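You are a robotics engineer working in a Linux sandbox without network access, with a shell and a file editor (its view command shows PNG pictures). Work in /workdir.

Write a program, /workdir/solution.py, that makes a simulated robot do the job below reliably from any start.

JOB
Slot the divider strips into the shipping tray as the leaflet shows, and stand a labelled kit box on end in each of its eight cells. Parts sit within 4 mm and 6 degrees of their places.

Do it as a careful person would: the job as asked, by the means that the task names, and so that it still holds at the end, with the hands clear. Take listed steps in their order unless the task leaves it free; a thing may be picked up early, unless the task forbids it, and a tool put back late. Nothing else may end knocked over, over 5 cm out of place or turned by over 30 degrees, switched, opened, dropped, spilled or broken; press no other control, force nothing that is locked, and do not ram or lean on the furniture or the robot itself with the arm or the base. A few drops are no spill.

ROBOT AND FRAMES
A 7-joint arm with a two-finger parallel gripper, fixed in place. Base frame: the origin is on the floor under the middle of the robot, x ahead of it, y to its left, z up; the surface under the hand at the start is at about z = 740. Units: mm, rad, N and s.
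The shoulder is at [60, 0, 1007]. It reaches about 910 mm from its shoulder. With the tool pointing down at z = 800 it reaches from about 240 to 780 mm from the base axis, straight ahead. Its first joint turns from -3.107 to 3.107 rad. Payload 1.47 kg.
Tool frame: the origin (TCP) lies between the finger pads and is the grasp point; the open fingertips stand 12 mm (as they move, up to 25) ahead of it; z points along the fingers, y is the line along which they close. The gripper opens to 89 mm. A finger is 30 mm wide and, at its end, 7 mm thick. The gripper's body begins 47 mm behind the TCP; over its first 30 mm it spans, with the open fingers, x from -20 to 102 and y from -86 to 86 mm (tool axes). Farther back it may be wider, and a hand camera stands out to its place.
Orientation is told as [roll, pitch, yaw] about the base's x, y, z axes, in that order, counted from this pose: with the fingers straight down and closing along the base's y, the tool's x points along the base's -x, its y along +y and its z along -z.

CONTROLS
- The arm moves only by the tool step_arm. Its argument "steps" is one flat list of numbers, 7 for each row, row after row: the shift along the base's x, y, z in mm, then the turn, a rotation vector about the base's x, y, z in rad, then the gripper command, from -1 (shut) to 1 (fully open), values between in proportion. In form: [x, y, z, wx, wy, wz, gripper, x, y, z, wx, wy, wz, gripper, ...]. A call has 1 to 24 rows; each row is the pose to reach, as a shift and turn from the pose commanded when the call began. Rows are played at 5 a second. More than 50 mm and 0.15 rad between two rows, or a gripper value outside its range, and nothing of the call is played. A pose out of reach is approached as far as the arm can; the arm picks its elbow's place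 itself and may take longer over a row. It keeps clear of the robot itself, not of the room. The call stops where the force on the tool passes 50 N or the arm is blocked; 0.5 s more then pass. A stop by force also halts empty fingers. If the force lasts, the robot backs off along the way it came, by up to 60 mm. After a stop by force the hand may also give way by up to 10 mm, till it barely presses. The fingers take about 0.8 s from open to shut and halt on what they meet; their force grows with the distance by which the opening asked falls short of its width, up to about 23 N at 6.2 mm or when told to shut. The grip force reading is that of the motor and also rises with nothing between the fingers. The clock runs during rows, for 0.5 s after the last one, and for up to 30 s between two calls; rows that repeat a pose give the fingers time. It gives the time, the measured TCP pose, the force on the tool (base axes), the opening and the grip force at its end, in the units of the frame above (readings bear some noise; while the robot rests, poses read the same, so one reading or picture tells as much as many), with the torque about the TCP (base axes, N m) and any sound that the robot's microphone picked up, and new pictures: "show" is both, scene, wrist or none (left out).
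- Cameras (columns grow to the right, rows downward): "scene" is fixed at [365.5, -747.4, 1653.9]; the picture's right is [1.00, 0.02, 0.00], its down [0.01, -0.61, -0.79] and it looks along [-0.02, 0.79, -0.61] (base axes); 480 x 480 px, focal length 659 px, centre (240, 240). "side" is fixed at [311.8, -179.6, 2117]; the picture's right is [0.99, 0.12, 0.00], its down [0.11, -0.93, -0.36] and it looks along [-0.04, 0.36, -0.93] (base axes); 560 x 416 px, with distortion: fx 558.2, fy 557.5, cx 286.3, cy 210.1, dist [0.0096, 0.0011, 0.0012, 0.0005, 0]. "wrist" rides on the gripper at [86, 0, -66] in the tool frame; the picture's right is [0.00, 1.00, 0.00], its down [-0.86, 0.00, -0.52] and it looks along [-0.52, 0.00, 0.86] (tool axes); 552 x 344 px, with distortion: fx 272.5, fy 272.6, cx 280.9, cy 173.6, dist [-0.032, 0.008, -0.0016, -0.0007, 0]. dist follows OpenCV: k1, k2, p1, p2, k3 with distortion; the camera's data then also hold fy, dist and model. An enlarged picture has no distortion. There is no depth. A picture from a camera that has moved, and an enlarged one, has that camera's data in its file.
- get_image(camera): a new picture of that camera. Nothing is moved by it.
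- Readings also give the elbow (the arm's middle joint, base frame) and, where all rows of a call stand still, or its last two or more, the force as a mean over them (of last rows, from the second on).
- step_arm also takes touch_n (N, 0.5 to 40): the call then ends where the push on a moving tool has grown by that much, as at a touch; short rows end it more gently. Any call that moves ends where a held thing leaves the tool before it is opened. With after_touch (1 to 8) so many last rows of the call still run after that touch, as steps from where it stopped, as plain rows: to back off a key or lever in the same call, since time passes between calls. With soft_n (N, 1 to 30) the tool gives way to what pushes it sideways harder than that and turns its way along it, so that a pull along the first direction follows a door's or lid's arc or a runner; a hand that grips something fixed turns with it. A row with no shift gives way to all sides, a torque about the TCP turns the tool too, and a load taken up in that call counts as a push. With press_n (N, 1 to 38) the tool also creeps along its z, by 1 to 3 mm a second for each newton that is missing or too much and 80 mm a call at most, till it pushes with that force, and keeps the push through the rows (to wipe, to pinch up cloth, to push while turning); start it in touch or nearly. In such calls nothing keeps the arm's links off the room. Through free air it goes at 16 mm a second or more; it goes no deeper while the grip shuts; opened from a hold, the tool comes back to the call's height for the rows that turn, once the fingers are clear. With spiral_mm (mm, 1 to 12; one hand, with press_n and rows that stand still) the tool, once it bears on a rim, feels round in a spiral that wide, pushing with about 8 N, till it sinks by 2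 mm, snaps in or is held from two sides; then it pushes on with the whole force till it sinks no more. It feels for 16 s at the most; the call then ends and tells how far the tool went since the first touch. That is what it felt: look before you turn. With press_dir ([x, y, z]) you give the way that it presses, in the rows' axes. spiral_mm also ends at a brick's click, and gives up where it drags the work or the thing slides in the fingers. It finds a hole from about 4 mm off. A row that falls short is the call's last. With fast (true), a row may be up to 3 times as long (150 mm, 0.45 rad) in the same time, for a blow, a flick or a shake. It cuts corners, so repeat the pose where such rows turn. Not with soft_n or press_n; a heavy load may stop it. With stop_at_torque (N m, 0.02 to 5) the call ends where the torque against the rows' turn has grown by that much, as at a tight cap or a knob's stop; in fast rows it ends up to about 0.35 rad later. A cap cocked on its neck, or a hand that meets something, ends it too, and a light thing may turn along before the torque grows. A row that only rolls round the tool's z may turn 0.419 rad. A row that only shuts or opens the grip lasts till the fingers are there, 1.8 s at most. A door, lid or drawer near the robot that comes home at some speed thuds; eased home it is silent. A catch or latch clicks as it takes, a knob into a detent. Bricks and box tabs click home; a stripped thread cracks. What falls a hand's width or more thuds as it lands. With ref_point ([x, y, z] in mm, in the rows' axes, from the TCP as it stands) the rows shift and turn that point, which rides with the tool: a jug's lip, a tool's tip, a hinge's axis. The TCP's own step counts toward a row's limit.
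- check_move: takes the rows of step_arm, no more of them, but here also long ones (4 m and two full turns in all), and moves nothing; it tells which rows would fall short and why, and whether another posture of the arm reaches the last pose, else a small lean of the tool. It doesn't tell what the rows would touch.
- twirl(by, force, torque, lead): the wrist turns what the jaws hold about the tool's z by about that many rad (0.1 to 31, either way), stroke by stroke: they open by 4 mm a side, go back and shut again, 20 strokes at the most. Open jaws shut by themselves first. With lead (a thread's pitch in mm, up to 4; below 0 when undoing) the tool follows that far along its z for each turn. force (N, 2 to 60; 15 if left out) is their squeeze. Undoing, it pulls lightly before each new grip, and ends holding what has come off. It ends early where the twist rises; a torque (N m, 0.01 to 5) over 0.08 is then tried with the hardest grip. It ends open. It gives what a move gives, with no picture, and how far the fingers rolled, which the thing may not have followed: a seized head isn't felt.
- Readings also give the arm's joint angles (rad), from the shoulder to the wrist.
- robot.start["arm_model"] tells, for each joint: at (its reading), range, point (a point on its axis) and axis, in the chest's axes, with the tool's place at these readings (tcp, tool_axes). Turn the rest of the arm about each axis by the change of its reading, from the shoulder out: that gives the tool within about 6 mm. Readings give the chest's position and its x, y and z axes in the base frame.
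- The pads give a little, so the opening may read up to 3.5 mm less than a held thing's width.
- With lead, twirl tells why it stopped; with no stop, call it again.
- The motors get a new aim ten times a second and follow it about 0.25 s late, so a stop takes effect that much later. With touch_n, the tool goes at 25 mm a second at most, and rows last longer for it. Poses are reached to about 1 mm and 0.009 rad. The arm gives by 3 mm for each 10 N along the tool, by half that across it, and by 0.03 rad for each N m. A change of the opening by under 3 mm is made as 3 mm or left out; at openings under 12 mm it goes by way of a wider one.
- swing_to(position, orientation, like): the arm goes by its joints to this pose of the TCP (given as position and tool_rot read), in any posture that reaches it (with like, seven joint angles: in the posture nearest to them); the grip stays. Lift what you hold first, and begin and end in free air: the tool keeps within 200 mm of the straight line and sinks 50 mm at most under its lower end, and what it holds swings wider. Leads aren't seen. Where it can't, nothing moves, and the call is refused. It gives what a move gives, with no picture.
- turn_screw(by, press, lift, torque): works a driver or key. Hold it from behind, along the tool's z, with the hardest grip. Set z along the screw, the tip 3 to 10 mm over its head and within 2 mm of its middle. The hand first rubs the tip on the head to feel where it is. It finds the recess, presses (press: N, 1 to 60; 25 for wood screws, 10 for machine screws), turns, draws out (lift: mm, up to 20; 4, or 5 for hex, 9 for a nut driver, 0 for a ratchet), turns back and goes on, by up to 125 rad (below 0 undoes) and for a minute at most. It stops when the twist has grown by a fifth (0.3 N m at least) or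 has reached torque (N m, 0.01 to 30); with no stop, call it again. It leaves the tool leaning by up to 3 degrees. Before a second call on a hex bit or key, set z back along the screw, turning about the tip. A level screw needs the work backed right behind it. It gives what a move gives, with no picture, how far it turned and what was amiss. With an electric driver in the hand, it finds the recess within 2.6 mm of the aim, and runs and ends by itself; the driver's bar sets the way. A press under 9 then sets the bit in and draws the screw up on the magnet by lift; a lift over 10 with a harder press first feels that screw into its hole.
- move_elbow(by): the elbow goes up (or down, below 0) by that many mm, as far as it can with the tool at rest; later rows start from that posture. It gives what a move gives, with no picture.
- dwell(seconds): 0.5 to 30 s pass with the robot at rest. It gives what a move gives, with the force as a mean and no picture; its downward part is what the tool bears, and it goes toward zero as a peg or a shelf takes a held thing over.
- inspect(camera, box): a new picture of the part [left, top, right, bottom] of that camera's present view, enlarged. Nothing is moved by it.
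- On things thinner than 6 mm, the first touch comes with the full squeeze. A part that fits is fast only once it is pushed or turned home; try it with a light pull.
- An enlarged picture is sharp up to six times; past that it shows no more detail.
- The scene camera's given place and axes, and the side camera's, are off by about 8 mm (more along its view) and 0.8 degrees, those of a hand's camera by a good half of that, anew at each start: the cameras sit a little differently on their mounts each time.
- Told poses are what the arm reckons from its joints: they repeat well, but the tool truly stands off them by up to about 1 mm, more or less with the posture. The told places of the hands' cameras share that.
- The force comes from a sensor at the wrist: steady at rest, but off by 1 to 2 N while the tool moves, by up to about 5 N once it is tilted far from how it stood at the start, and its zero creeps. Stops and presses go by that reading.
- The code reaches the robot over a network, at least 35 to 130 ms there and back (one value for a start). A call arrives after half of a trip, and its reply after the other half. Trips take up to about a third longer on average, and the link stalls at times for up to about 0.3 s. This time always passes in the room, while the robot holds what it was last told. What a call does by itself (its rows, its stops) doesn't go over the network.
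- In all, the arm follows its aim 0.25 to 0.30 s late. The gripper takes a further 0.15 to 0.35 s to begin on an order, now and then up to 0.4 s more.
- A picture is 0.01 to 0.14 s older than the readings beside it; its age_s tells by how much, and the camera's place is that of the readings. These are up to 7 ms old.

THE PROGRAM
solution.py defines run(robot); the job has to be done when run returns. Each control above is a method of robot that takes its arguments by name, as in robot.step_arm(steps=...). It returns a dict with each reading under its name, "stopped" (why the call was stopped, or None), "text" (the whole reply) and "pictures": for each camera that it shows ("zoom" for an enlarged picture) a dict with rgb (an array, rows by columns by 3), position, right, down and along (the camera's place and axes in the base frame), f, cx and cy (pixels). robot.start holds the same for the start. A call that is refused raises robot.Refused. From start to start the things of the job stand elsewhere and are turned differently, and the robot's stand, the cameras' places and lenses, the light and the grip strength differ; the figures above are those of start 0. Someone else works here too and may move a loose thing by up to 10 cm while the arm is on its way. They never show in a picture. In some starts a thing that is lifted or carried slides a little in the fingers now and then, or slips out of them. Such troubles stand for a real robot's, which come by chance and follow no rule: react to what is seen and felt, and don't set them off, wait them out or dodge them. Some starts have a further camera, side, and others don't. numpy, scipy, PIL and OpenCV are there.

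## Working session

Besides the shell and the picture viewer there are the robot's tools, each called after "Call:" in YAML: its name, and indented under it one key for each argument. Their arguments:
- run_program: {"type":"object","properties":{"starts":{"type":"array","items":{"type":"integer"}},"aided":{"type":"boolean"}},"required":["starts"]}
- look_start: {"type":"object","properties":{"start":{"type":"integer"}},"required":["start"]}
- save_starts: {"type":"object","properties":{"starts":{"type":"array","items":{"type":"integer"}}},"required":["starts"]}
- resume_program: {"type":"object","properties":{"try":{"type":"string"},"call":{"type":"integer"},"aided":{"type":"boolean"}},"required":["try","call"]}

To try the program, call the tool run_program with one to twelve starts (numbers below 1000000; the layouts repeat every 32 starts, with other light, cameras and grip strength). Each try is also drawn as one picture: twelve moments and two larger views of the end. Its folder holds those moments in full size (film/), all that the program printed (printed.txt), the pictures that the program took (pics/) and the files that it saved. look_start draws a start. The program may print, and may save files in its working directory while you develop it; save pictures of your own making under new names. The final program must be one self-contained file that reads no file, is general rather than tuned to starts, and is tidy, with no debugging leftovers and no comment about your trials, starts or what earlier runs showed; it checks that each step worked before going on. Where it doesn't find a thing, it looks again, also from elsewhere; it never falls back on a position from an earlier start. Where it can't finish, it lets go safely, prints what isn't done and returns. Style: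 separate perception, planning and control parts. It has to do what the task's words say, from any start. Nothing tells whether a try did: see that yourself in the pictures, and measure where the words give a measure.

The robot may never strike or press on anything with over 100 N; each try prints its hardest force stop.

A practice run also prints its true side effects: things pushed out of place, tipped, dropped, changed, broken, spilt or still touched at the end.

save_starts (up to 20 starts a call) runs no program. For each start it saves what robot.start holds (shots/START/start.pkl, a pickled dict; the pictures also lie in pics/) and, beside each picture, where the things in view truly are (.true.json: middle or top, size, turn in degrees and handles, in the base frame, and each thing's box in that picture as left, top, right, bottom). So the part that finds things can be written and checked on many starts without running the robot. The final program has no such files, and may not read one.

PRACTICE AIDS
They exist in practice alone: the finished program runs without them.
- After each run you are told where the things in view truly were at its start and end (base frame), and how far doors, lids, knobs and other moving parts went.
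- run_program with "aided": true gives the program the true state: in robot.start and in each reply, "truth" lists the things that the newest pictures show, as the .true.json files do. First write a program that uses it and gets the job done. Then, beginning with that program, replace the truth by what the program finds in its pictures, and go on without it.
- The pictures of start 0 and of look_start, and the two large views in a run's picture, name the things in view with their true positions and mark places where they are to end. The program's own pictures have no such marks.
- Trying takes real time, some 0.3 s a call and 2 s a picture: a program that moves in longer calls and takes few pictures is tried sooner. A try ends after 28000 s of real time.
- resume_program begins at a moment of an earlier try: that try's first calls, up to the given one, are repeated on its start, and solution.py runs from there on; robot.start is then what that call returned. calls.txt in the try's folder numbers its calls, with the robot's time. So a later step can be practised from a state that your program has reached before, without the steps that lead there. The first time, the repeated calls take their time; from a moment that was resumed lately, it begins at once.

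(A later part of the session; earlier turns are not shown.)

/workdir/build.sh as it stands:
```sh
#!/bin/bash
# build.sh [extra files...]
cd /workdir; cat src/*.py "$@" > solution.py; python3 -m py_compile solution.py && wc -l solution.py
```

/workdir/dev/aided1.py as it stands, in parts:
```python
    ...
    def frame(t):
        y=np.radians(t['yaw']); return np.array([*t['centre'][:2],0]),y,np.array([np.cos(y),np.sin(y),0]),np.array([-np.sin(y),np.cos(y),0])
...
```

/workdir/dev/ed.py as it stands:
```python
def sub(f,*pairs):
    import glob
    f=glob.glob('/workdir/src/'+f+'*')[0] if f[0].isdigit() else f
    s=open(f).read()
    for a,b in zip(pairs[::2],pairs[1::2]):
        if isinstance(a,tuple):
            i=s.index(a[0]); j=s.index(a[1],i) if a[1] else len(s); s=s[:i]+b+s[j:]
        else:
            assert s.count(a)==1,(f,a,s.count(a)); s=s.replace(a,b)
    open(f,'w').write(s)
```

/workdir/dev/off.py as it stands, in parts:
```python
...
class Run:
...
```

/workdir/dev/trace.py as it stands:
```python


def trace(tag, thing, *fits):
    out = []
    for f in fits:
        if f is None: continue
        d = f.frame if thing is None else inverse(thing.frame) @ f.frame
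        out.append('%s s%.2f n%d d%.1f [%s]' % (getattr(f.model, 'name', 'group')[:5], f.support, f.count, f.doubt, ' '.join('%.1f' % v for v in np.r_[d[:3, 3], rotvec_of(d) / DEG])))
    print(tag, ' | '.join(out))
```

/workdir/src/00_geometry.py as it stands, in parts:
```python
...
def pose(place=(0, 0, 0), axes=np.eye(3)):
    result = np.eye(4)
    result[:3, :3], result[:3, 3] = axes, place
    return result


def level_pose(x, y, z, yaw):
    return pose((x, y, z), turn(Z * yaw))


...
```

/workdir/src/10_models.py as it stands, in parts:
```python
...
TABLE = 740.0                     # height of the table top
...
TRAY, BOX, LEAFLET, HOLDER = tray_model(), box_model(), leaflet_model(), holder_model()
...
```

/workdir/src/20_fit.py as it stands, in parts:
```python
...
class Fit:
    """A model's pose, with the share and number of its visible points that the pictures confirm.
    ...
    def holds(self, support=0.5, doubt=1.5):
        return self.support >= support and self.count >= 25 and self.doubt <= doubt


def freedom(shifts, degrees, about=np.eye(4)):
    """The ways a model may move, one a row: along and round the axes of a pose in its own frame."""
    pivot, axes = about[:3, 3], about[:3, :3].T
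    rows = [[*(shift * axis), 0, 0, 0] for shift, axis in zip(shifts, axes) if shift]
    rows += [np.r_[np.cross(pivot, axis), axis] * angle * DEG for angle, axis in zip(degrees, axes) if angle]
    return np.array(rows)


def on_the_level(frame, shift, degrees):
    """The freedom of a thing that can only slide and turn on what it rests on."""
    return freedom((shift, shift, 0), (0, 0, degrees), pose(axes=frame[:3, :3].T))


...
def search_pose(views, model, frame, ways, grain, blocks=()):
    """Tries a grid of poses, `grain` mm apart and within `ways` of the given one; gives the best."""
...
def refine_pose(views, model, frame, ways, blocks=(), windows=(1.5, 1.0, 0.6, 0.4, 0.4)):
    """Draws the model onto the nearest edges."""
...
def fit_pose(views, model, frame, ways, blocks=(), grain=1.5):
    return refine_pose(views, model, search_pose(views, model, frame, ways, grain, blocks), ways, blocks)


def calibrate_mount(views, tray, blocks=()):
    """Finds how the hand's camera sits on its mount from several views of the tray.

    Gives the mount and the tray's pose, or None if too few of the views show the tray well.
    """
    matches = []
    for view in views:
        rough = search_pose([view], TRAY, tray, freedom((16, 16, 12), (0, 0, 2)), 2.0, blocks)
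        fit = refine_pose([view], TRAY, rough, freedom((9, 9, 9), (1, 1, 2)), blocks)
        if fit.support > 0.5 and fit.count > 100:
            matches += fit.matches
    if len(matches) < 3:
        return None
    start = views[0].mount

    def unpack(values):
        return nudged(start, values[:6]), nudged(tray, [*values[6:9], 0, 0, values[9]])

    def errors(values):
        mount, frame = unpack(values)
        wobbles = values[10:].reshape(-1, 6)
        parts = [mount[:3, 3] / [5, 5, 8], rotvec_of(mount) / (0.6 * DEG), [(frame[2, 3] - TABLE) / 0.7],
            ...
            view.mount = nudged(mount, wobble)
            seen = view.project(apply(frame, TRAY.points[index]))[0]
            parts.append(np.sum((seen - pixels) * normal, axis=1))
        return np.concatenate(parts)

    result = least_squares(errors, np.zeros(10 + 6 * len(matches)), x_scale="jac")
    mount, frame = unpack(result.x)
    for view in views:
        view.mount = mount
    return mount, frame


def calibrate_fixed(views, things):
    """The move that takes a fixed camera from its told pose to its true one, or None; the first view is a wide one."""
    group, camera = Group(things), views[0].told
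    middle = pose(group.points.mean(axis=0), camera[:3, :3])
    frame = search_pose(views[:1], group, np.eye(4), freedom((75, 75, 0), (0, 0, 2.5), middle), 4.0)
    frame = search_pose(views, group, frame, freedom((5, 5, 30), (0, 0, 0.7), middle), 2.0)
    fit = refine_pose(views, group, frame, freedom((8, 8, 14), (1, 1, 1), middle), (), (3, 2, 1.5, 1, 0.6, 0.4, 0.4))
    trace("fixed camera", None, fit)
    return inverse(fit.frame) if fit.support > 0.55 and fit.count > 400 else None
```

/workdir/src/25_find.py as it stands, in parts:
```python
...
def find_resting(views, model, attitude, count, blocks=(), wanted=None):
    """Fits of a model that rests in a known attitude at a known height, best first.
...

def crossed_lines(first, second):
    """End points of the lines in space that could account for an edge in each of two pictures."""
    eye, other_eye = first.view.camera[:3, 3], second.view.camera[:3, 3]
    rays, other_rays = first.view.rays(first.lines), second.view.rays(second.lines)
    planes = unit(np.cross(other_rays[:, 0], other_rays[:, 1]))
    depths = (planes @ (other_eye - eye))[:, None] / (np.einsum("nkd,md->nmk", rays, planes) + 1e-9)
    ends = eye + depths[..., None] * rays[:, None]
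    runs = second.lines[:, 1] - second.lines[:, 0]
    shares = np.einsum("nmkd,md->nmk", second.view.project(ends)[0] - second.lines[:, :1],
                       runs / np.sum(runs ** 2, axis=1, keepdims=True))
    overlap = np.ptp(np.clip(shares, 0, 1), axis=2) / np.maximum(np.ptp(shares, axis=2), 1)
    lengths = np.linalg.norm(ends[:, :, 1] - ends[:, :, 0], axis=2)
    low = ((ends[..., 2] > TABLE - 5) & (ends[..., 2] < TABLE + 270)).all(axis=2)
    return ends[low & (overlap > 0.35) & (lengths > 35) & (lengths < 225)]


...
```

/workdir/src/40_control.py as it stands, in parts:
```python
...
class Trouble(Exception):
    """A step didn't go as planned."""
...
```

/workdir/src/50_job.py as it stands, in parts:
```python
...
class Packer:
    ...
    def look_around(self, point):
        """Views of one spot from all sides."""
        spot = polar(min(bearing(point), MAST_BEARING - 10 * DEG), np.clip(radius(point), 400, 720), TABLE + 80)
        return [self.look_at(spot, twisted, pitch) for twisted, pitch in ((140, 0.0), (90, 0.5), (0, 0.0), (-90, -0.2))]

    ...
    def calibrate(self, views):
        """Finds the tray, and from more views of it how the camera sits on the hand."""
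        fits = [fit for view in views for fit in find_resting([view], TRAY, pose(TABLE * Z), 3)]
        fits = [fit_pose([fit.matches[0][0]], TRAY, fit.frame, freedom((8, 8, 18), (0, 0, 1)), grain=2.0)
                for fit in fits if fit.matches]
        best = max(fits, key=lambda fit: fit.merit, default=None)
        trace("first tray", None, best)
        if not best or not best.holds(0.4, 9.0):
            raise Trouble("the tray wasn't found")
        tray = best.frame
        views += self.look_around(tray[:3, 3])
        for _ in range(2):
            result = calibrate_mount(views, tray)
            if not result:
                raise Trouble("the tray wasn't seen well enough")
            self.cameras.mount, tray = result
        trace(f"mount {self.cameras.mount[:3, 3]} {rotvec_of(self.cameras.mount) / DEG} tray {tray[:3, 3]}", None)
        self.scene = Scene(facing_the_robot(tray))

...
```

View /workdir/viz/a.png

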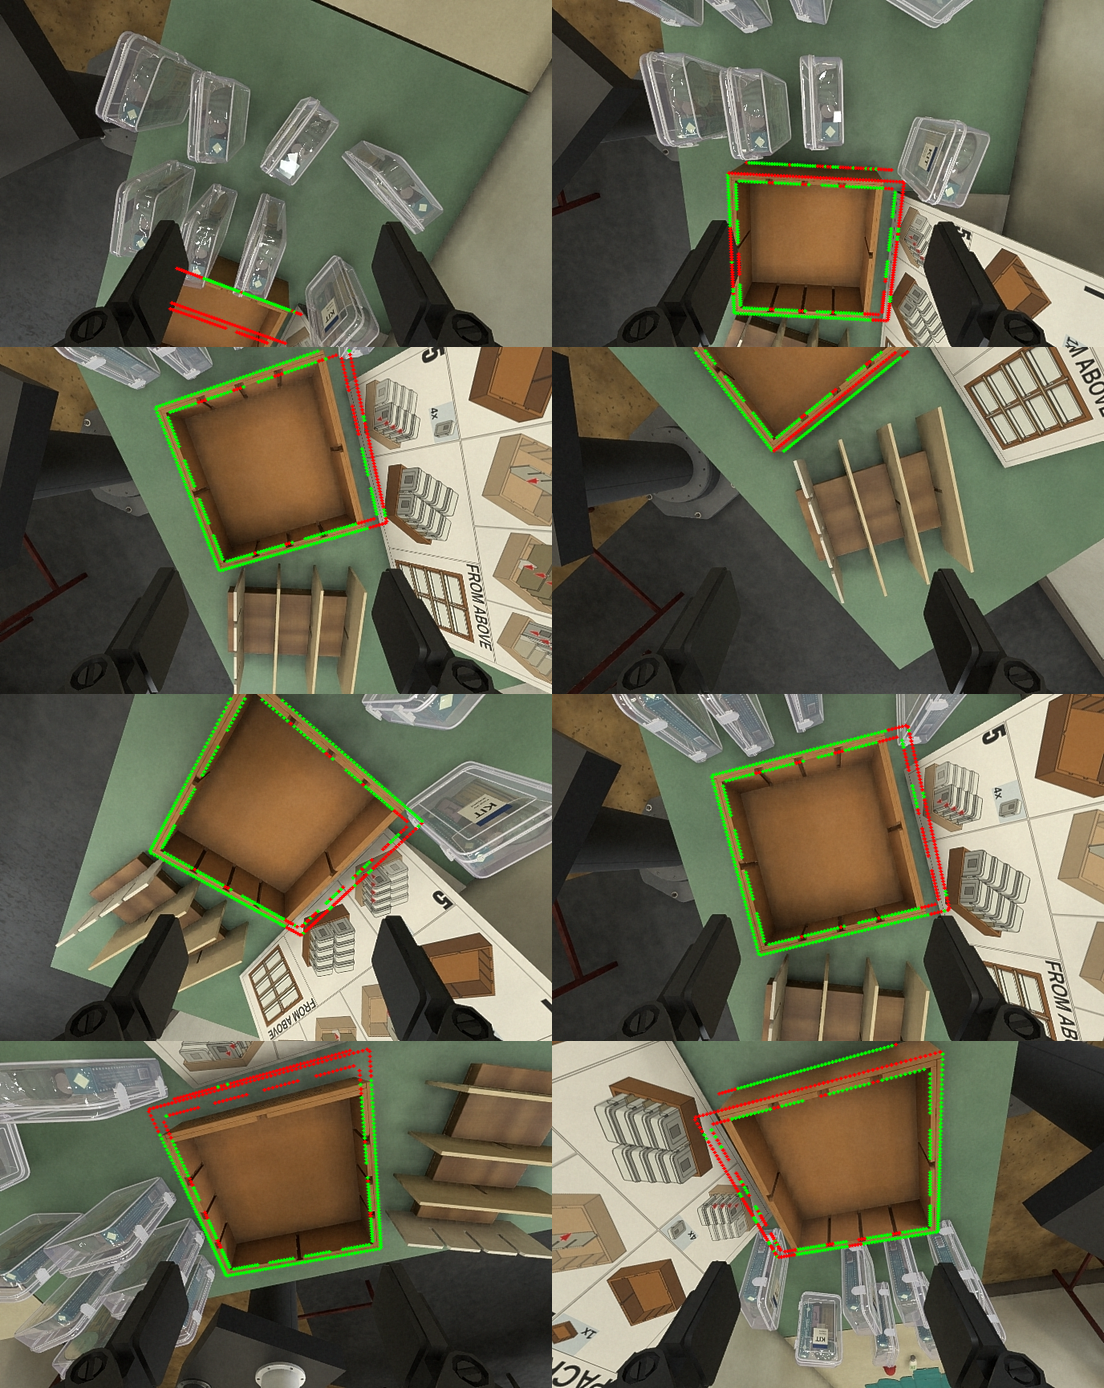

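```bash
cd /workdir && python3 - <<'E'
exec(open('/workdir/dev/ed.py').read())
sub('20', ("def calibrate_mount(views, tray, blocks=()):", "    start = views[0].mount"), '''def adjust_mount(views, tray):
    """Corrects the views' mount so that they agree on the tray. Gives its pose, or None if too few show it well."""
    matches = []
    for view in views:
        rough = search_pose([view], TRAY, tray, freedom((16, 16, 12), (0, 0, 2)), 2.0)
        fit = refine_pose([view], TRAY, rough, freedom((9, 9, 9), (1, 1, 2)))
        if fit.support > 0.5 and fit.count > 100:
            matches += fit.matches
    if len(matches) < 3:
        return None
''', """        view.mount = mount
    return mount, frame

""", '''        view.mount = mount
    return frame


def calibrate_mount(views, tray):
    """Finds how the hand's camera sits on its mount from several views of the tray.

    Gives the mount and the tray's pose, or None if the views don't agree on them.
    """
    for _ in range(2):
        tray = None if tray is None else adjust_mount(views, tray)
    trace("calibrated", None, None if tray is None else refine_pose(views, TRAY, tray, on_the_level(tray, 2, 1)))
    if tray is not None and refine_pose(views, TRAY, tray, on_the_level(tray, 2, 1)).holds(0.68):
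        return views[0].mount, tray
    for view in views:
        view.mount = np.eye(4)
    return None

''', "fit.support > 0.55 and fit.count > 400", "fit.support > 0.6 and fit.count > 400")
sub('25', "def crossed_lines(first, second):", '''def spot_tray(views):
    """The best fit of the tray in any one view; this needs no calibration. Its sides are of nearly one length."""
    fits = [fit_pose([view], TRAY, rough.frame @ level_pose(0, 0, 0, yaw), freedom((14, 14, 18), (0, 0, 1)), grain=2.0)
            for view in views for rough in find_resting([view], TRAY, pose(TABLE * Z), 3) for yaw in (0, np.pi / 2)]
    return max(fits, key=lambda fit: fit.merit, default=Fit(TRAY, np.eye(4)))


def crossed_lines(first, second):''')
sub('50', ("        fits = [fit for view in views for fit in find_resting([view], TRAY", "        trace(f\"mount"), '''        rough = spot_tray(views)
        trace("first tray", None, rough)
        if not rough.holds(0.4, 9.0):
            raise Trouble("the tray wasn't found")
        closer = self.look_around(rough.frame[:3, 3])
        views += closer
        result = calibrate_mount(views, max(rough, spot_tray(closer), key=lambda fit: fit.merit).frame)
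        if not result:
            raise Trouble("the tray wasn't seen well enough")
        self.cameras.mount, tray = result
''')
E
cat > dev/t23.py <<'E'
exec(open('/workdir/dev/off.py').read())
for d in sys.argv[1:]:
    R=Run(os.path.basename(d)); V=R.views(0,40); V=[v for v in V if v.cam=='wrist'][:11]
    for v in V: v.mount=np.eye(4)
    t=time.time(); a,b=spot_tray(V[:7]),spot_tray(V[7:]); t=time.time()-t
    print(d,'%.1fs %.2f %.2f'%(t,a.support,b.support),end=' '); f=max(a,b,key=lambda f:f.merit).frame
    assert calibrate_mount(V,f@level_pose(7,0,0,np.pi/2)) is None
    m,tr=calibrate_mount(V,f)
    print('    err',(tr[:2,3]-[t for v in V for t in v.truth if 'tray' in t['name']][0]['centre'][:2]).round(1))
E
python3 dev/t23.py runs/066* runs/064* | cut -c1-70 | paste - - -
```

```text
runs/066_start128 4.8s 0.97 0.90 calibrated tray s0.16 n436 d0.3 [356.	calibrated tray s0.88 n2380 d0.1 [354.0 354.9 739.9 0.0 0.0 -44.9]	    err [-0.9 -0.1]
runs/066_start129 4.7s 0.86 0.95 calibrated tray s0.34 n858 d0.1 [446.	calibrated tray s0.88 n2261 d0.1 [438.7 432.4 739.8 0.0 0.0 137.0]	    err [0.7 0.4]
runs/066_start130 5.8s 1.00 1.00 calibrated tray s0.21 n577 d0.2 [389.	calibrated tray s0.92 n2511 d0.1 [390.0 394.5 739.9 0.0 0.0 136.5]	    err [ 0.1 -0.5]
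runs/066_start131 6.3s 0.91 0.97 calibrated tray s0.21 n553 d0.2 [482.	calibrated tray s0.85 n2236 d0.1 [482.0 255.0 739.9 0.0 0.0 -28.6]	    err [ 0.1 -0.2]
runs/066_start132 4.0s 1.00 1.00 calibrated tray s0.28 n740 d0.2 [479.	calibrated tray s0.94 n2476 d0.1 [471.0 315.8 739.9 0.0 0.0 -41.9]	    err [ 1.  -0.2]
runs/066_start133 4.8s 1.00 1.00 calibrated tray s0.15 n390 d0.2 [481.	calibrated tray s0.94 n2407 d0.1 [475.5 311.4 739.9 0.0 0.0 -52.0]	    err [0.6 0.3]
runs/066_start134 5.0s 1.00 1.00 calibrated tray s0.39 n987 d0.1 [545.	calibrated tray s0.95 n2448 d0.1 [536.2 255.8 739.6 0.0 0.0 -47.5]	    err [ 0.3 -1.1]
runs/066_start135 4.9s 1.00 1.00 calibrated tray s0.16 n385 d0.2 [456.	calibrated tray s0.96 n2424 d0.1 [450.1 302.3 739.9 0.0 0.0 -46.4]	    err [ 0.1 -0.6]
runs/066_start136 4.1s 0.96 1.00 calibrated tray s0.37 n935 d0.1 [545.	calibrated tray s0.90 n2361 d0.1 [537.2 336.5 740.1 0.0 0.0 -44.3]	    err [ 0.3 -0.5]
runs/066_start137 4.9s 0.95 0.99 calibrated tray s0.16 n395 d0.2 [502.	calibrated tray s0.90 n2253 d0.1 [494.3 269.9 739.9 0.0 0.0 -47.4]	    err [-0.6 -0.2]
runs/064_start108 5.1s 0.99 0.93 calibrated tray s0.16 n432 d0.2 [471.	calibrated tray s0.89 n2460 d0.1 [462.6 282.7 739.8 0.0 0.0 -49.1]	    err [-0.4 -0.2]
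runs/064_start112 4.8s 0.98 1.00 calibrated tray s0.34 n883 d0.1 [478.	calibrated tray s0.93 n2482 d0.1 [471.3 348.3 739.9 0.0 0.0 -45.4]	    err [-0.5  0.3]
runs/064_start114 4.2s 0.96 1.00 calibrated tray s0.17 n527 d0.2 [375.	calibrated tray s0.93 n2715 d0.1 [380.7 283.1 739.9 0.0 0.0 -32.2]	    err [-0.3 -0. ]
runs/064_start115 4.8s 0.91 0.94 calibrated tray s0.28 n743 d0.2 [451.	calibrated tray s0.89 n2417 d0.1 [446.2 299.1 739.6 0.0 0.0 137.2]	    err [ 0.1 -0.8]
```

```bash
cd /workdir && sed -n 266,284p runs/066_start137/printed.txt | cut -c1-170; ./build.sh dev/trace.py dev/harness.py
```

```text
  #245 t396 [440.6, 290.7, 1000.3] [0.01, 0.0, -0.822] [0.1, -0.3, 0.1] 88.8 
  #247 t398 [388.7, 242.8, 1009.0] [0.01, 0.0, -0.822] [0.4, 0.0, 0.0] 88.8 
confirm tray s0.93 n1003 d0.1 [0.0 -0.1 0.0 0.0 0.0 0.0]
at place kit b s0.77 n451 d0.5 [0.5 1.0 0.6 0.1 0.2 -1.5]
--- place 7 Take [475.21 537.95 815.  ] tilt 0 cost 0 open 58.0 depth None lean 0 
  #250 t404 [475.2, 538.1, 951.6] [-0.002, 0.004, -0.964] [0.0, 0.0, 0.1] 69.6 
confirm kit b s0.76 n204 d0.3 [0.2 0.3 0.0 0.0 0.0 -0.1]
  #252 t406 [475.8, 537.8, 921.7] [-0.002, 0.004, -0.964] [-0.2, 0.2, 0.3] 57.6 
  #253 t409 [475.3, 538.0, 882.0] [0.005, -0.002, -0.963] [0.0, -0.1, 0.2] 57.6 
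confirm kit b s0.78 n196 d0.5 [-0.1 0.2 0.6 -0.0 0.2 -0.0]
  #255 t411 [475.8, 538.1, 882.1] [0.005, -0.002, -0.963] [0.0, 0.0, 0.3] 42.0 
  #256 t412 [476.0, 538.1, 893.7] [0.005, -0.002, -0.963] [0.1, -0.4, -1.6] 42.0 
hold kit b s0.83 n416 d0.3 [-0.2 -0.3 -0.5 -0.3 -0.0 -0.0] | kit b s0.83 n417 d0.3 [-0.2 -0.3 -0.5 -0.3 -0.0 -0.0]
  #259 t415 [369.2, 432.5, 895.3] [0.009, -0.002, -0.963] [0.5, 0.9, 2.7] 43.6 
  #260 t418 [369.3, 433.0, 1057.4] [0.003, -0.002, -0.964] [0.1, -0.2, -1.6] 43.6 
  #261 t421 [403.9, 256.3, 1059.2] [0.01, -0.009, -0.82] [0.0, 0.2, -1.8] 43.6 
hold kit b s0.23 n101 d0.7 [-2.8 2.6 -0.6 1.3 -0.1 0.0] | kit b s0.25 n104 d0.8 [-23.7 0.2 7.0 0.1 9.6 0.0]
Looking again: the kit box wasn't made out in the fingers.
rest [404.37 506.31 740.  ] tilt 0 lean 1 
2392 solution.py
```

Call:
run_program:
  starts: [134,138,139,140,141,142,143,144,145,146,147]
  aided: true

```text
start 134: the program ran to its end; ended at 685 s after 429 calls; force stops 0; side effects: none; picture: runs/067_start134/film.png
truly, at the start (base frame, mm): shipping tray middle [536.0, 257.0, 775.0], turned -47.0 degrees; white divider strip middle [607.0, -2.0, 789.0], turned -67.0 degrees; beige divider strip middle [662.0, 22.0, 789.0], turned -67.0 degrees; beige divider strip middle [717.0, 45.0, 789.0], turned -67.0 degrees; beige divider strip middle [772.0, 69.0, 789.0], turned -67.0 degrees; labelled kit box middle [299.0, 322.0, 815.0], turned -40.0 degrees; labelled kit box middle [362.0, 365.0, 815.0], turned -41.0 degrees; labelled kit box middle [409.0, 429.0, 815.0], turned -43.0 degrees; labelled kit box middle [558.0, 485.0, 815.0], turned -59.0 degrees; labelled kit box middle [167.0, 399.0, 815.0], turned -51.0 degrees; labelled kit box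 middle [232.0, 457.0, 815.0], turned -32.0 degrees; labelled kit box middle [292.0, 531.0, 815.0], turned -60.0 degrees; labelled kit box middle [394.0, 620.0, 815.0], turned 18.0 degrees; strip holder middle [689.0, 34.0, 751.0], turned -67.0 degrees
truly, at the end (base frame, mm): shipping tray middle [538.0, 258.0, 775.0], turned -48.0 degrees; white divider strip middle [537.0, 259.0, 791.0], turned 41.0 degrees; beige divider strip middle [538.0, 259.0, 791.0], turned -48.0 degrees; beige divider strip middle [575.0, 292.0, 791.0], turned -48.0 degrees; beige divider strip middle [500.0, 225.0, 791.0], turned 132.0 degrees; labelled kit box middle [484.0, 284.0, 820.0], turned -48.0 degrees; labelled kit box middle [521.0, 317.0, 820.0], turned -48.0 degrees; labelled kit box middle [559.0, 348.0, 820.0], turned -48.0 degrees; labelled kit box middle [446.0, 248.0, 820.0], turned -48.0 degrees; labelled kit box middle [518.0, 170.0, 820.0], turned -48.0 degrees; labelled kit box middle [590.0, 236.0, 820.0], turned -48.0 degrees; labelled kit box middle [630.0, 268.0, 820.0], turned -49.0 degrees; labelled kit box middle [556.0, 202.0, 820.0], turned -48.0 degrees

start 138: the program ran to its end; ended at 753 s after 473 calls; force stops 0; side effects: none; picture: runs/067_start138/film.png
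truly, at the start (base frame, mm): shipping tray middle [518.0, 324.0, 775.0], turned -51.0 degrees; white divider strip middle [602.0, 75.0, 789.0], turned -73.0 degrees; beige divider strip middle [660.0, 92.0, 789.0], turned -73.0 degrees; beige divider strip middle [717.0, 110.0, 789.0], turned -73.0 degrees; beige divider strip middle [775.0, 127.0, 789.0], turned -73.0 degrees; labelled kit box middle [260.0, 376.0, 815.0], turned -41.0 degrees; labelled kit box middle [312.0, 455.0, 815.0], turned -56.0 degrees; labelled kit box middle [365.0, 537.0, 815.0], turned -37.0 degrees; labelled kit box middle [477.0, 627.0, 815.0], turned -42.0 degrees; labelled kit box middle [167.0, 480.0, 815.0], turned -28.0 degrees; labelled kit box middle [239.0, 553.0, 815.0], turned -35.0 degrees; labelled kit box middle [271.0, 621.0, 815.0], turned -45.0 degrees; labelled kit box middle [305.0, 678.0, 815.0], turned -45.0 degrees; leaflet middle [729.0, 447.0, 873.0], turned -46.0 degrees
truly, at the end (base frame, mm): shipping tray middle [518.0, 323.0, 775.0], turned -50.0 degrees; white divider strip middle [518.0, 323.0, 791.0], turned 40.0 degrees; beige divider strip middle [557.0, 355.0, 791.0], turned -50.0 degrees; beige divider strip middle [518.0, 323.0, 791.0], turned -50.0 degrees; beige divider strip middle [480.0, 291.0, 791.0], turned -50.0 degrees; labelled kit box middle [425.0, 317.0, 820.0], turned -50.0 degrees; labelled kit box middle [502.0, 380.0, 820.0], turned -51.0 degrees; labelled kit box middle [542.0, 413.0, 820.0], turned -50.0 degrees; labelled kit box middle [494.0, 234.0, 820.0], turned -51.0 degrees; labelled kit box middle [571.0, 300.0, 820.0], turned -50.0 degrees; labelled kit box middle [462.0, 347.0, 820.0], turned -50.0 degrees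; labelled kit box middle [611.0, 330.0, 820.0], turned -50.0 degrees; labelled kit box middle [532.0, 268.0, 820.0], turned -50.0 degrees

start 139: the program ran to its end; ended at 703 s after 450 calls; force stops 0; side effects: none; picture: runs/067_start139/film.png
truly, at the start (base frame, mm): shipping tray middle [426.0, 284.0, 775.0], turned -45.0 degrees; white divider strip middle [513.0, 27.0, 789.0], turned -54.0 degrees; beige divider strip middle [561.0, 63.0, 789.0], turned -54.0 degrees; beige divider strip middle [610.0, 98.0, 789.0], turned -54.0 degrees; beige divider strip middle [658.0, 133.0, 789.0], turned -54.0 degrees; labelled kit box middle [202.0, 329.0, 815.0], turned -26.0 degrees; labelled kit box middle [245.0, 389.0, 815.0], turned -45.0 degrees; labelled kit box middle [301.0, 418.0, 815.0], turned -45.0 degrees; labelled kit box middle [422.0, 531.0, 815.0], turned -35.0 degrees; labelled kit box middle [83.0, 413.0, 815.0], turned -35.0 degrees; labelled kit box middle [113.0, 514.0, 815.0], turned -18.0 degrees; labelled kit box middle [211.0, 586.0, 815.0], turned -25.0 degrees; labelled kit box middle [368.0, 653.0, 815.0], turned -39.0 degrees; strip holder middle [586.0, 80.0, 751.0], turned -54.0 degrees; leaflet middle [668.0, 364.0, 873.0], turned -46.0 degrees
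truly, at the end (base frame, mm): shipping tray middle [426.0, 284.0, 775.0], turned -45.0 degrees; white divider strip middle [426.0, 284.0, 791.0], turned 45.0 degrees; beige divider strip middle [391.0, 249.0, 791.0], turned -45.0 degrees; beige divider strip middle [462.0, 320.0, 791.0], turned -45.0 degrees; beige divider strip middle [426.0, 284.0, 791.0], turned -45.0 degrees; labelled kit box middle [441.0, 375.0, 820.0], turned -45.0 degrees; labelled kit box middle [517.0, 300.0, 820.0], turned -44.0 degrees; labelled kit box middle [335.0, 267.0, 820.0], turned -45.0 degrees; labelled kit box middle [406.0, 340.0, 820.0], turned -45.0 degrees; labelled kit box middle [445.0, 229.0, 820.0], turned -45.0 degrees; labelled kit box middle [483.0, 264.0, 820.0], turned -45.0 degrees; labelled kit box middle [370.0, 304.0, 820.0], turned -45.0 degrees; labelled kit box middle [411.0, 193.0, 820.0], turned -45.0 degrees; leaflet middle [668.0, 364.0, 873.0], turned -46.0 degrees; strip holder middle [586.0, 80.0, 751.0], turned -54.0 degrees

start 140: the program ran to its end; ended at 904 s after 514 calls; force stops 0; side effects: none; picture: runs/067_start140/film.png
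truly, at the start (base frame, mm): shipping tray middle [463.0, 283.0, 775.0], turned -49.0 degrees; white divider strip middle [568.0, 46.0, 789.0], turned -52.0 degrees; beige divider strip middle [615.0, 83.0, 789.0], turned -52.0 degrees; beige divider strip middle [662.0, 120.0, 789.0], turned -52.0 degrees; beige divider strip middle [709.0, 158.0, 789.0], turned -52.0 degrees; labelled kit box middle [219.0, 384.0, 815.0], turned -63.0 degrees; labelled kit box middle [297.0, 423.0, 815.0], turned -34.0 degrees; labelled kit box middle [351.0, 478.0, 815.0], turned -47.0 degrees; labelled kit box middle [406.0, 550.0, 815.0], turned -63.0 degrees; labelled kit box middle [115.0, 484.0, 815.0], turned -38.0 degrees; labelled kit box middle [152.0, 559.0, 815.0], turned -36.0 degrees; labelled kit box middle [224.0, 601.0, 815.0], turned -51.0 degrees; labelled kit box middle [294.0, 629.0, 815.0], turned -38.0 degrees
truly, at the end (base frame, mm): shipping tray middle [465.0, 286.0, 775.0], turned -50.0 degrees; white divider strip middle [464.0, 286.0, 791.0], turned 41.0 degrees; beige divider strip middle [502.0, 319.0, 791.0], turned -49.0 degrees; beige divider strip middle [464.0, 287.0, 791.0], turned -50.0 degrees; beige divider strip middle [427.0, 254.0, 791.0], turned -50.0 degrees; labelled kit box middle [373.0, 279.0, 820.0], turned -50.0 degrees; labelled kit box middle [450.0, 343.0, 820.0], turned -50.0 degrees; labelled kit box middle [488.0, 376.0, 820.0], turned -50.0 degrees; labelled kit box middle [411.0, 311.0, 820.0], turned -50.0 degrees; labelled kit box middle [480.0, 229.0, 820.0], turned -51.0 degrees; labelled kit box middle [519.0, 263.0, 820.0], turned -49.0 degrees; labelled kit box middle [556.0, 295.0, 820.0], turned -49.0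 degrees; labelled kit box middle [442.0, 197.0, 820.0], turned -50.0 degrees; leaflet middle [705.0, 403.0, 873.0], turned -46.0 degrees; strip holder middle [638.0, 101.0, 751.0], turned -52.0 degrees

start 141: the program ran to its end; ended at 698 s after 427 calls; force stops 0; side effects: none; picture: runs/067_start141/film.png
truly, at the start (base frame, mm): shipping tray middle [520.0, 214.0, 775.0], turned -42.0 degrees; white divider strip middle [653.0, -35.0, 789.0], turned -50.0 degrees; beige divider strip middle [699.0, 4.0, 789.0], turned -50.0 degrees; beige divider strip middle [745.0, 42.0, 789.0], turned -50.0 degrees; beige divider strip middle [791.0, 81.0, 789.0], turned -50.0 degrees; labelled kit box middle [294.0, 290.0, 815.0], turned -49.0 degrees; labelled kit box middle [345.0, 375.0, 815.0], turned -45.0 degrees; labelled kit box middle [407.0, 420.0, 815.0], turned -35.0 degrees; labelled kit box middle [518.0, 472.0, 815.0], turned -46.0 degrees; labelled kit box middle [207.0, 394.0, 815.0], turned -25.0 degrees; labelled kit box middle [260.0, 454.0, 815.0], turned -46.0 degrees; labelled kit box middle [276.0, 531.0, 815.0], turned -38.0 degrees; labelled kit box middle [491.0, 610.0, 815.0], turned 79.0 degrees
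truly, at the end (base frame, mm): shipping tray middle [520.0, 213.0, 775.0], turned -41.0 degrees; white divider strip middle [520.0, 214.0, 791.0], turned 49.0 degrees; beige divider strip middle [521.0, 213.0, 791.0], turned -41.0 degrees; beige divider strip middle [554.0, 251.0, 791.0], turned -41.0 degrees; beige divider strip middle [488.0, 176.0, 791.0], turned 139.0 degrees; labelled kit box middle [464.0, 230.0, 820.0], turned -42.0 degrees; labelled kit box middle [529.0, 304.0, 820.0], turned -41.0 degrees; labelled kit box middle [496.0, 267.0, 820.0], turned -42.0 degrees; labelled kit box middle [576.0, 198.0, 820.0], turned -41.0 degrees; labelled kit box middle [611.0, 235.0, 820.0], turned -41.0 degrees; labelled kit box middle [431.0, 192.0, 820.0], turned -43.0 degrees; labelled kit box middle [543.0, 161.0, 820.0], turned -41.0 degrees; labelled kit box middle [514.0, 122.0, 820.0], turned -41.0 degrees; leaflet middle [776.0, 324.0, 873.0], turned -46.0 degrees

start 142: the program ran to its end; ended at 905 s after 511 calls; force stops 0; side effects: none; picture: runs/067_start142/film.png
truly, at the start (base frame, mm): shipping tray middle [367.0, 314.0, 775.0], turned -44.0 degrees; white divider strip middle [486.0, 49.0, 789.0], turned -40.0 degrees; beige divider strip middle [525.0, 95.0, 789.0], turned -40.0 degrees; beige divider strip middle [564.0, 141.0, 789.0], turned -40.0 degrees; beige divider strip middle [602.0, 187.0, 789.0], turned -40.0 degrees; labelled kit box middle [141.0, 349.0, 815.0], turned -41.0 degrees; labelled kit box middle [183.0, 462.0, 815.0], turned -51.0 degrees; labelled kit box middle [232.0, 520.0, 815.0], turned -44.0 degrees; labelled kit box middle [274.0, 585.0, 815.0], turned -66.0 degrees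; labelled kit box middle [47.0, 463.0, 815.0], turned -49.0 degrees; labelled kit box middle [79.0, 562.0, 815.0], turned -65.0 degrees; labelled kit box middle [124.0, 638.0, 815.0], turned -52.0 degrees; labelled kit box middle [329.0, 662.0, 815.0], turned -71.0 degrees
truly, at the end (base frame, mm): shipping tray middle [367.0, 314.0, 775.0], turned -43.0 degrees; white divider strip middle [367.0, 314.0, 791.0], turned 47.0 degrees; beige divider strip middle [333.0, 277.0, 791.0], turned -43.0 degrees; beige divider strip middle [401.0, 350.0, 791.0], turned -43.0 degrees; beige divider strip middle [366.0, 314.0, 791.0], turned -43.0 degrees; labelled kit box middle [276.0, 298.0, 820.0], turned -43.0 degrees; labelled kit box middle [379.0, 406.0, 820.0], turned -43.0 degrees; labelled kit box middle [345.0, 369.0, 820.0], turned -42.0 degrees; labelled kit box middle [311.0, 332.0, 820.0], turned -43.0 degrees; labelled kit box middle [52.0, 513.0, 761.0], turned -92.0 degrees; labelled kit box middle [457.0, 332.0, 820.0], turned -43.0 degrees; labelled kit box middle [423.0, 296.0, 820.0], turned -43.0 degrees; labelled kit box middle [389.0, 260.0, 820.0], turned -43.0 degrees; leaflet middle [583.0, 451.0, 873.0], turned -43.0 degrees; strip holder middle [545.0, 118.0, 751.0], turned -40.0 degrees

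start 143: the program ran to its end; ended at 651 s after 407 calls; force stops 0; side effects: none; picture: runs/067_start143/film.png
truly, at the start (base frame, mm): shipping tray middle [417.0, 283.0, 775.0], turned -42.0 degrees; white divider strip middle [557.0, 0.0, 789.0], turned -36.0 degrees; beige divider strip middle [592.0, 48.0, 789.0], turned -36.0 degrees; beige divider strip middle [627.0, 97.0, 789.0], turned -36.0 degrees; beige divider strip middle [663.0, 145.0, 789.0], turned -36.0 degrees; labelled kit box middle [153.0, 365.0, 815.0], turned -53.0 degrees; labelled kit box middle [207.0, 448.0, 815.0], turned -38.0 degrees; labelled kit box middle [264.0, 490.0, 815.0], turned -37.0 degrees; labelled kit box middle [343.0, 532.0, 815.0], turned -21.0 degrees; labelled kit box middle [36.0, 487.0, 815.0], turned -36.0 degrees; labelled kit box middle [117.0, 535.0, 815.0], turned -48.0 degrees; labelled kit box middle [172.0, 595.0, 815.0], turned -45.0 degrees; labelled kit box middle [256.0, 633.0, 815.0], turned -36.0 degrees; strip holder middle [610.0, 73.0, 751.0], turned -36.0 degrees; leaflet middle [630.0, 416.0, 873.0], turned -47.0 degrees
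truly, at the end (base frame, mm): shipping tray middle [418.0, 284.0, 775.0], turned -42.0 degrees; white divider strip middle [419.0, 284.0, 791.0], turned 49.0 degrees; beige divider strip middle [385.0, 246.0, 791.0], turned -41.0 degrees; beige divider strip middle [451.0, 321.0, 791.0], turned -41.0 degrees; beige divider strip middle [418.0, 284.0, 791.0], turned -42.0 degrees; labelled kit box middle [327.0, 262.0, 820.0], turned -41.0 degrees; labelled kit box middle [394.0, 338.0, 820.0], turned -41.0 degrees; labelled kit box middle [428.0, 375.0, 820.0], turned -41.0 degrees; labelled kit box middle [361.0, 300.0, 820.0], turned -42.0 degrees; labelled kit box middle [408.0, 192.0, 820.0], turned -42.0 degrees; labelled kit box middle [508.0, 304.0, 820.0], turned -41.0 degrees; labelled kit box middle [475.0, 270.0, 820.0], turned -41.0 degrees; labelled kit box middle [442.0, 230.0, 820.0], turned -42.0 degrees; leaflet middle [630.0, 416.0, 873.0], turned -47.0 degrees

start 144: the program ran to its end; ended at 773 s after 489 calls; force stops 0; side effects: none; picture: runs/067_start144/film.png
truly, at the start (base frame, mm): shipping tray middle [472.0, 348.0, 775.0], turned -45.0 degrees; white divider strip middle [670.0, 42.0, 789.0], turned -13.0 degrees; beige divider strip middle [684.0, 101.0, 789.0], turned -13.0 degrees; beige divider strip middle [698.0, 159.0, 789.0], turned -13.0 degrees; beige divider strip middle [711.0, 217.0, 789.0], turned -13.0 degrees; labelled kit box middle [234.0, 402.0, 815.0], turned -47.0 degrees; labelled kit box middle [292.0, 448.0, 815.0], turned -39.0 degrees; labelled kit box middle [354.0, 510.0, 815.0], turned -63.0 degrees; labelled kit box middle [503.0, 587.0, 815.0], turned -28.0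 degrees; labelled kit box middle [142.0, 505.0, 815.0], turned -41.0 degrees; labelled kit box middle [203.0, 565.0, 815.0], turned -55.0 degrees; labelled kit box middle [233.0, 636.0, 815.0], turned -51.0 degrees; labelled kit box middle [386.0, 689.0, 815.0], turned -33.0 degrees; strip holder middle [691.0, 130.0, 751.0], turned -13.0 degrees; leaflet middle [752.0, 425.0, 873.0], turned -46.0 degrees
truly, at the end (base frame, mm): shipping tray middle [474.0, 350.0, 775.0], turned -46.0 degrees; white divider strip middle [473.0, 350.0, 791.0], turned 44.0 degrees; beige divider strip middle [437.0, 315.0, 791.0], turned -46.0 degrees; beige divider strip middle [474.0, 350.0, 791.0], turned -46.0 degrees; beige divider strip middle [510.0, 384.0, 791.0], turned 134.0 degrees; labelled kit box middle [382.0, 336.0, 820.0], turned -48.0 degrees; labelled kit box middle [454.0, 405.0, 820.0], turned -47.0 degrees; labelled kit box middle [491.0, 441.0, 820.0], turned -46.0 degrees; labelled kit box middle [492.0, 293.0, 820.0], turned -48.0 degrees; labelled kit box middle [527.0, 329.0, 820.0], turned -47.0 degrees; labelled kit box middle [418.0, 370.0, 820.0], turned -46.0 degrees; labelled kit box middle [564.0, 364.0, 820.0], turned -46.0 degrees; labelled kit box middle [456.0, 259.0, 820.0], turned -47.0 degrees

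start 145: the program ran to its end; ended at 619 s after 385 calls; force stops 0; side effects: none; picture: runs/067_start145/film.png
truly, at the start (base frame, mm): shipping tray middle [496.0, 284.0, 775.0], turned -45.0 degrees; white divider strip middle [595.0, -2.0, 789.0], turned -35.0 degrees; beige divider strip middle [630.0, 47.0, 789.0], turned -35.0 degrees; beige divider strip middle [664.0, 96.0, 789.0], turned -35.0 degrees; beige divider strip middle [699.0, 145.0, 789.0], turned -35.0 degrees; labelled kit box middle [273.0, 320.0, 815.0], turned -64.0 degrees; labelled kit box middle [321.0, 383.0, 815.0], turned -48.0 degrees; labelled kit box middle [373.0, 448.0, 815.0], turned -61.0 degrees; labelled kit box middle [414.0, 518.0, 815.0], turned -53.0 degrees; labelled kit box middle [174.0, 411.0, 815.0], turned -49.0 degrees; labelled kit box middle [224.0, 486.0, 815.0], turned -50.0 degrees; labelled kit box middle [237.0, 566.0, 815.0], turned -47.0 degrees; labelled kit box middle [406.0, 643.0, 815.0], turned -43.0 degrees; strip holder middle [647.0, 71.0, 751.0], turned -35.0 degrees
truly, at the end (base frame, mm): shipping tray middle [497.0, 284.0, 775.0], turned -45.0 degrees; white divider strip middle [497.0, 285.0, 791.0], turned 45.0 degrees; beige divider strip middle [462.0, 248.0, 791.0], turned -45.0 degrees; beige divider strip middle [496.0, 285.0, 791.0], turned -45.0 degrees; beige divider strip middle [532.0, 320.0, 791.0], turned -45.0 degrees; labelled kit box middle [406.0, 271.0, 820.0], turned -45.0 degrees; labelled kit box middle [477.0, 341.0, 820.0], turned -46.0 degrees; labelled kit box middle [513.0, 376.0, 820.0], turned -45.0 degrees; labelled kit box middle [441.0, 306.0, 820.0], turned -46.0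 degrees; labelled kit box middle [517.0, 228.0, 820.0], turned -44.0 degrees; labelled kit box middle [589.0, 300.0, 820.0], turned -45.0 degrees; labelled kit box middle [553.0, 264.0, 820.0], turned -46.0 degrees; labelled kit box middle [482.0, 195.0, 820.0], turned -45.0 degrees; leaflet middle [716.0, 409.0, 873.0], turned -43.0 degrees

start 146: the program ran to its end; ended at 650 s after 389 calls; force stops 0; side effects: none; picture: runs/067_start146/film.png
truly, at the start (base frame, mm): shipping tray middle [381.0, 283.0, 775.0], turned -32.0 degrees; white divider strip middle [552.0, 20.0, 789.0], turned -32.0 degrees; beige divider strip middle [584.0, 71.0, 789.0], turned -32.0 degrees; beige divider strip middle [615.0, 122.0, 789.0], turned -32.0 degrees; beige divider strip middle [647.0, 173.0, 789.0], turned -32.0 degrees; labelled kit box middle [154.0, 352.0, 815.0], turned -42.0 degrees; labelled kit box middle [182.0, 424.0, 815.0], turned -32.0 degrees; labelled kit box middle [243.0, 483.0, 815.0], turned -64.0 degrees; labelled kit box middle [373.0, 572.0, 815.0], turned -57.0 degrees; labelled kit box middle [59.0, 481.0, 815.0], turned -54.0 degrees; labelled kit box middle [101.0, 535.0, 815.0], turned -48.0 degrees; labelled kit box middle [156.0, 590.0, 815.0], turned -37.0 degrees; labelled kit box middle [293.0, 683.0, 815.0], turned -72.0 degrees
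truly, at the end (base frame, mm): shipping tray middle [382.0, 284.0, 775.0], turned -32.0 degrees; white divider strip middle [382.0, 284.0, 791.0], turned 58.0 degrees; beige divider strip middle [355.0, 241.0, 791.0], turned -32.0 degrees; beige divider strip middle [408.0, 326.0, 791.0], turned -32.0 degrees; beige divider strip middle [382.0, 284.0, 791.0], turned -32.0 degrees; labelled kit box middle [349.0, 333.0, 820.0], turned -31.0 degrees; labelled kit box middle [376.0, 376.0, 820.0], turned -32.0 degrees; labelled kit box middle [323.0, 291.0, 820.0], turned -33.0 degrees; labelled kit box middle [413.0, 234.0, 820.0], turned -34.0 degrees; labelled kit box middle [467.0, 320.0, 820.0], turned -32.0 degrees; labelled kit box middle [296.0, 247.0, 820.0], turned -32.0 degrees; labelled kit box middle [440.0, 277.0, 820.0], turned -34.0 degrees; labelled kit box middle [387.0, 192.0, 820.0], turned -32.0 degrees; leaflet middle [634.0, 412.0, 873.0], turned -43.0 degrees

start 147: the program ran to its end; ended at 665 s after 411 calls; force stops 0; side effects: none; picture: runs/067_start147/film.png
truly, at the start (base frame, mm): shipping tray middle [446.0, 300.0, 775.0], turned -43.0 degrees; white divider strip middle [556.0, 61.0, 789.0], turned -66.0 degrees; beige divider strip middle [611.0, 85.0, 789.0], turned -66.0 degrees; beige divider strip middle [666.0, 109.0, 789.0], turned -66.0 degrees; beige divider strip middle [721.0, 133.0, 789.0], turned -66.0 degrees; labelled kit box middle [236.0, 378.0, 815.0], turned -49.0 degrees; labelled kit box middle [281.0, 451.0, 815.0], turned -45.0 degrees; labelled kit box middle [324.0, 502.0, 815.0], turned -45.0 degrees; labelled kit box middle [475.0, 554.0, 815.0], turned -23.0 degrees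; labelled kit box middle [116.0, 458.0, 815.0], turned -45.0 degrees; labelled kit box middle [157.0, 558.0, 815.0], turned -49.0 degrees; labelled kit box middle [227.0, 582.0, 815.0], turned -49.0 degrees; labelled kit box middle [350.0, 646.0, 815.0], turned -50.0 degrees
truly, at the end (base frame, mm): shipping tray middle [448.0, 301.0, 775.0], turned -43.0 degrees; white divider strip middle [448.0, 302.0, 791.0], turned 48.0 degrees; beige divider strip middle [447.0, 302.0, 791.0], turned -43.0 degrees; beige divider strip middle [481.0, 338.0, 791.0], turned -43.0 degrees; beige divider strip middle [414.0, 264.0, 791.0], turned -43.0 degrees; labelled kit box middle [391.0, 320.0, 820.0], turned -43.0 degrees; labelled kit box middle [459.0, 393.0, 820.0], turned -43.0 degrees; labelled kit box middle [425.0, 355.0, 820.0], turned -43.0 degrees; labelled kit box middle [471.0, 247.0, 820.0], turned -43.0 degrees; labelled kit box middle [503.0, 284.0, 820.0], turned -43.0 degrees; labelled kit box middle [538.0, 321.0, 820.0], turned -43.0 degrees; labelled kit box middle [358.0, 282.0, 820.0], turned -43.0 degrees; labelled kit box middle [438.0, 210.0, 820.0], turned -44.0 degrees; leaflet middle [737.0, 359.0, 873.0], turned -46.0 degrees
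```

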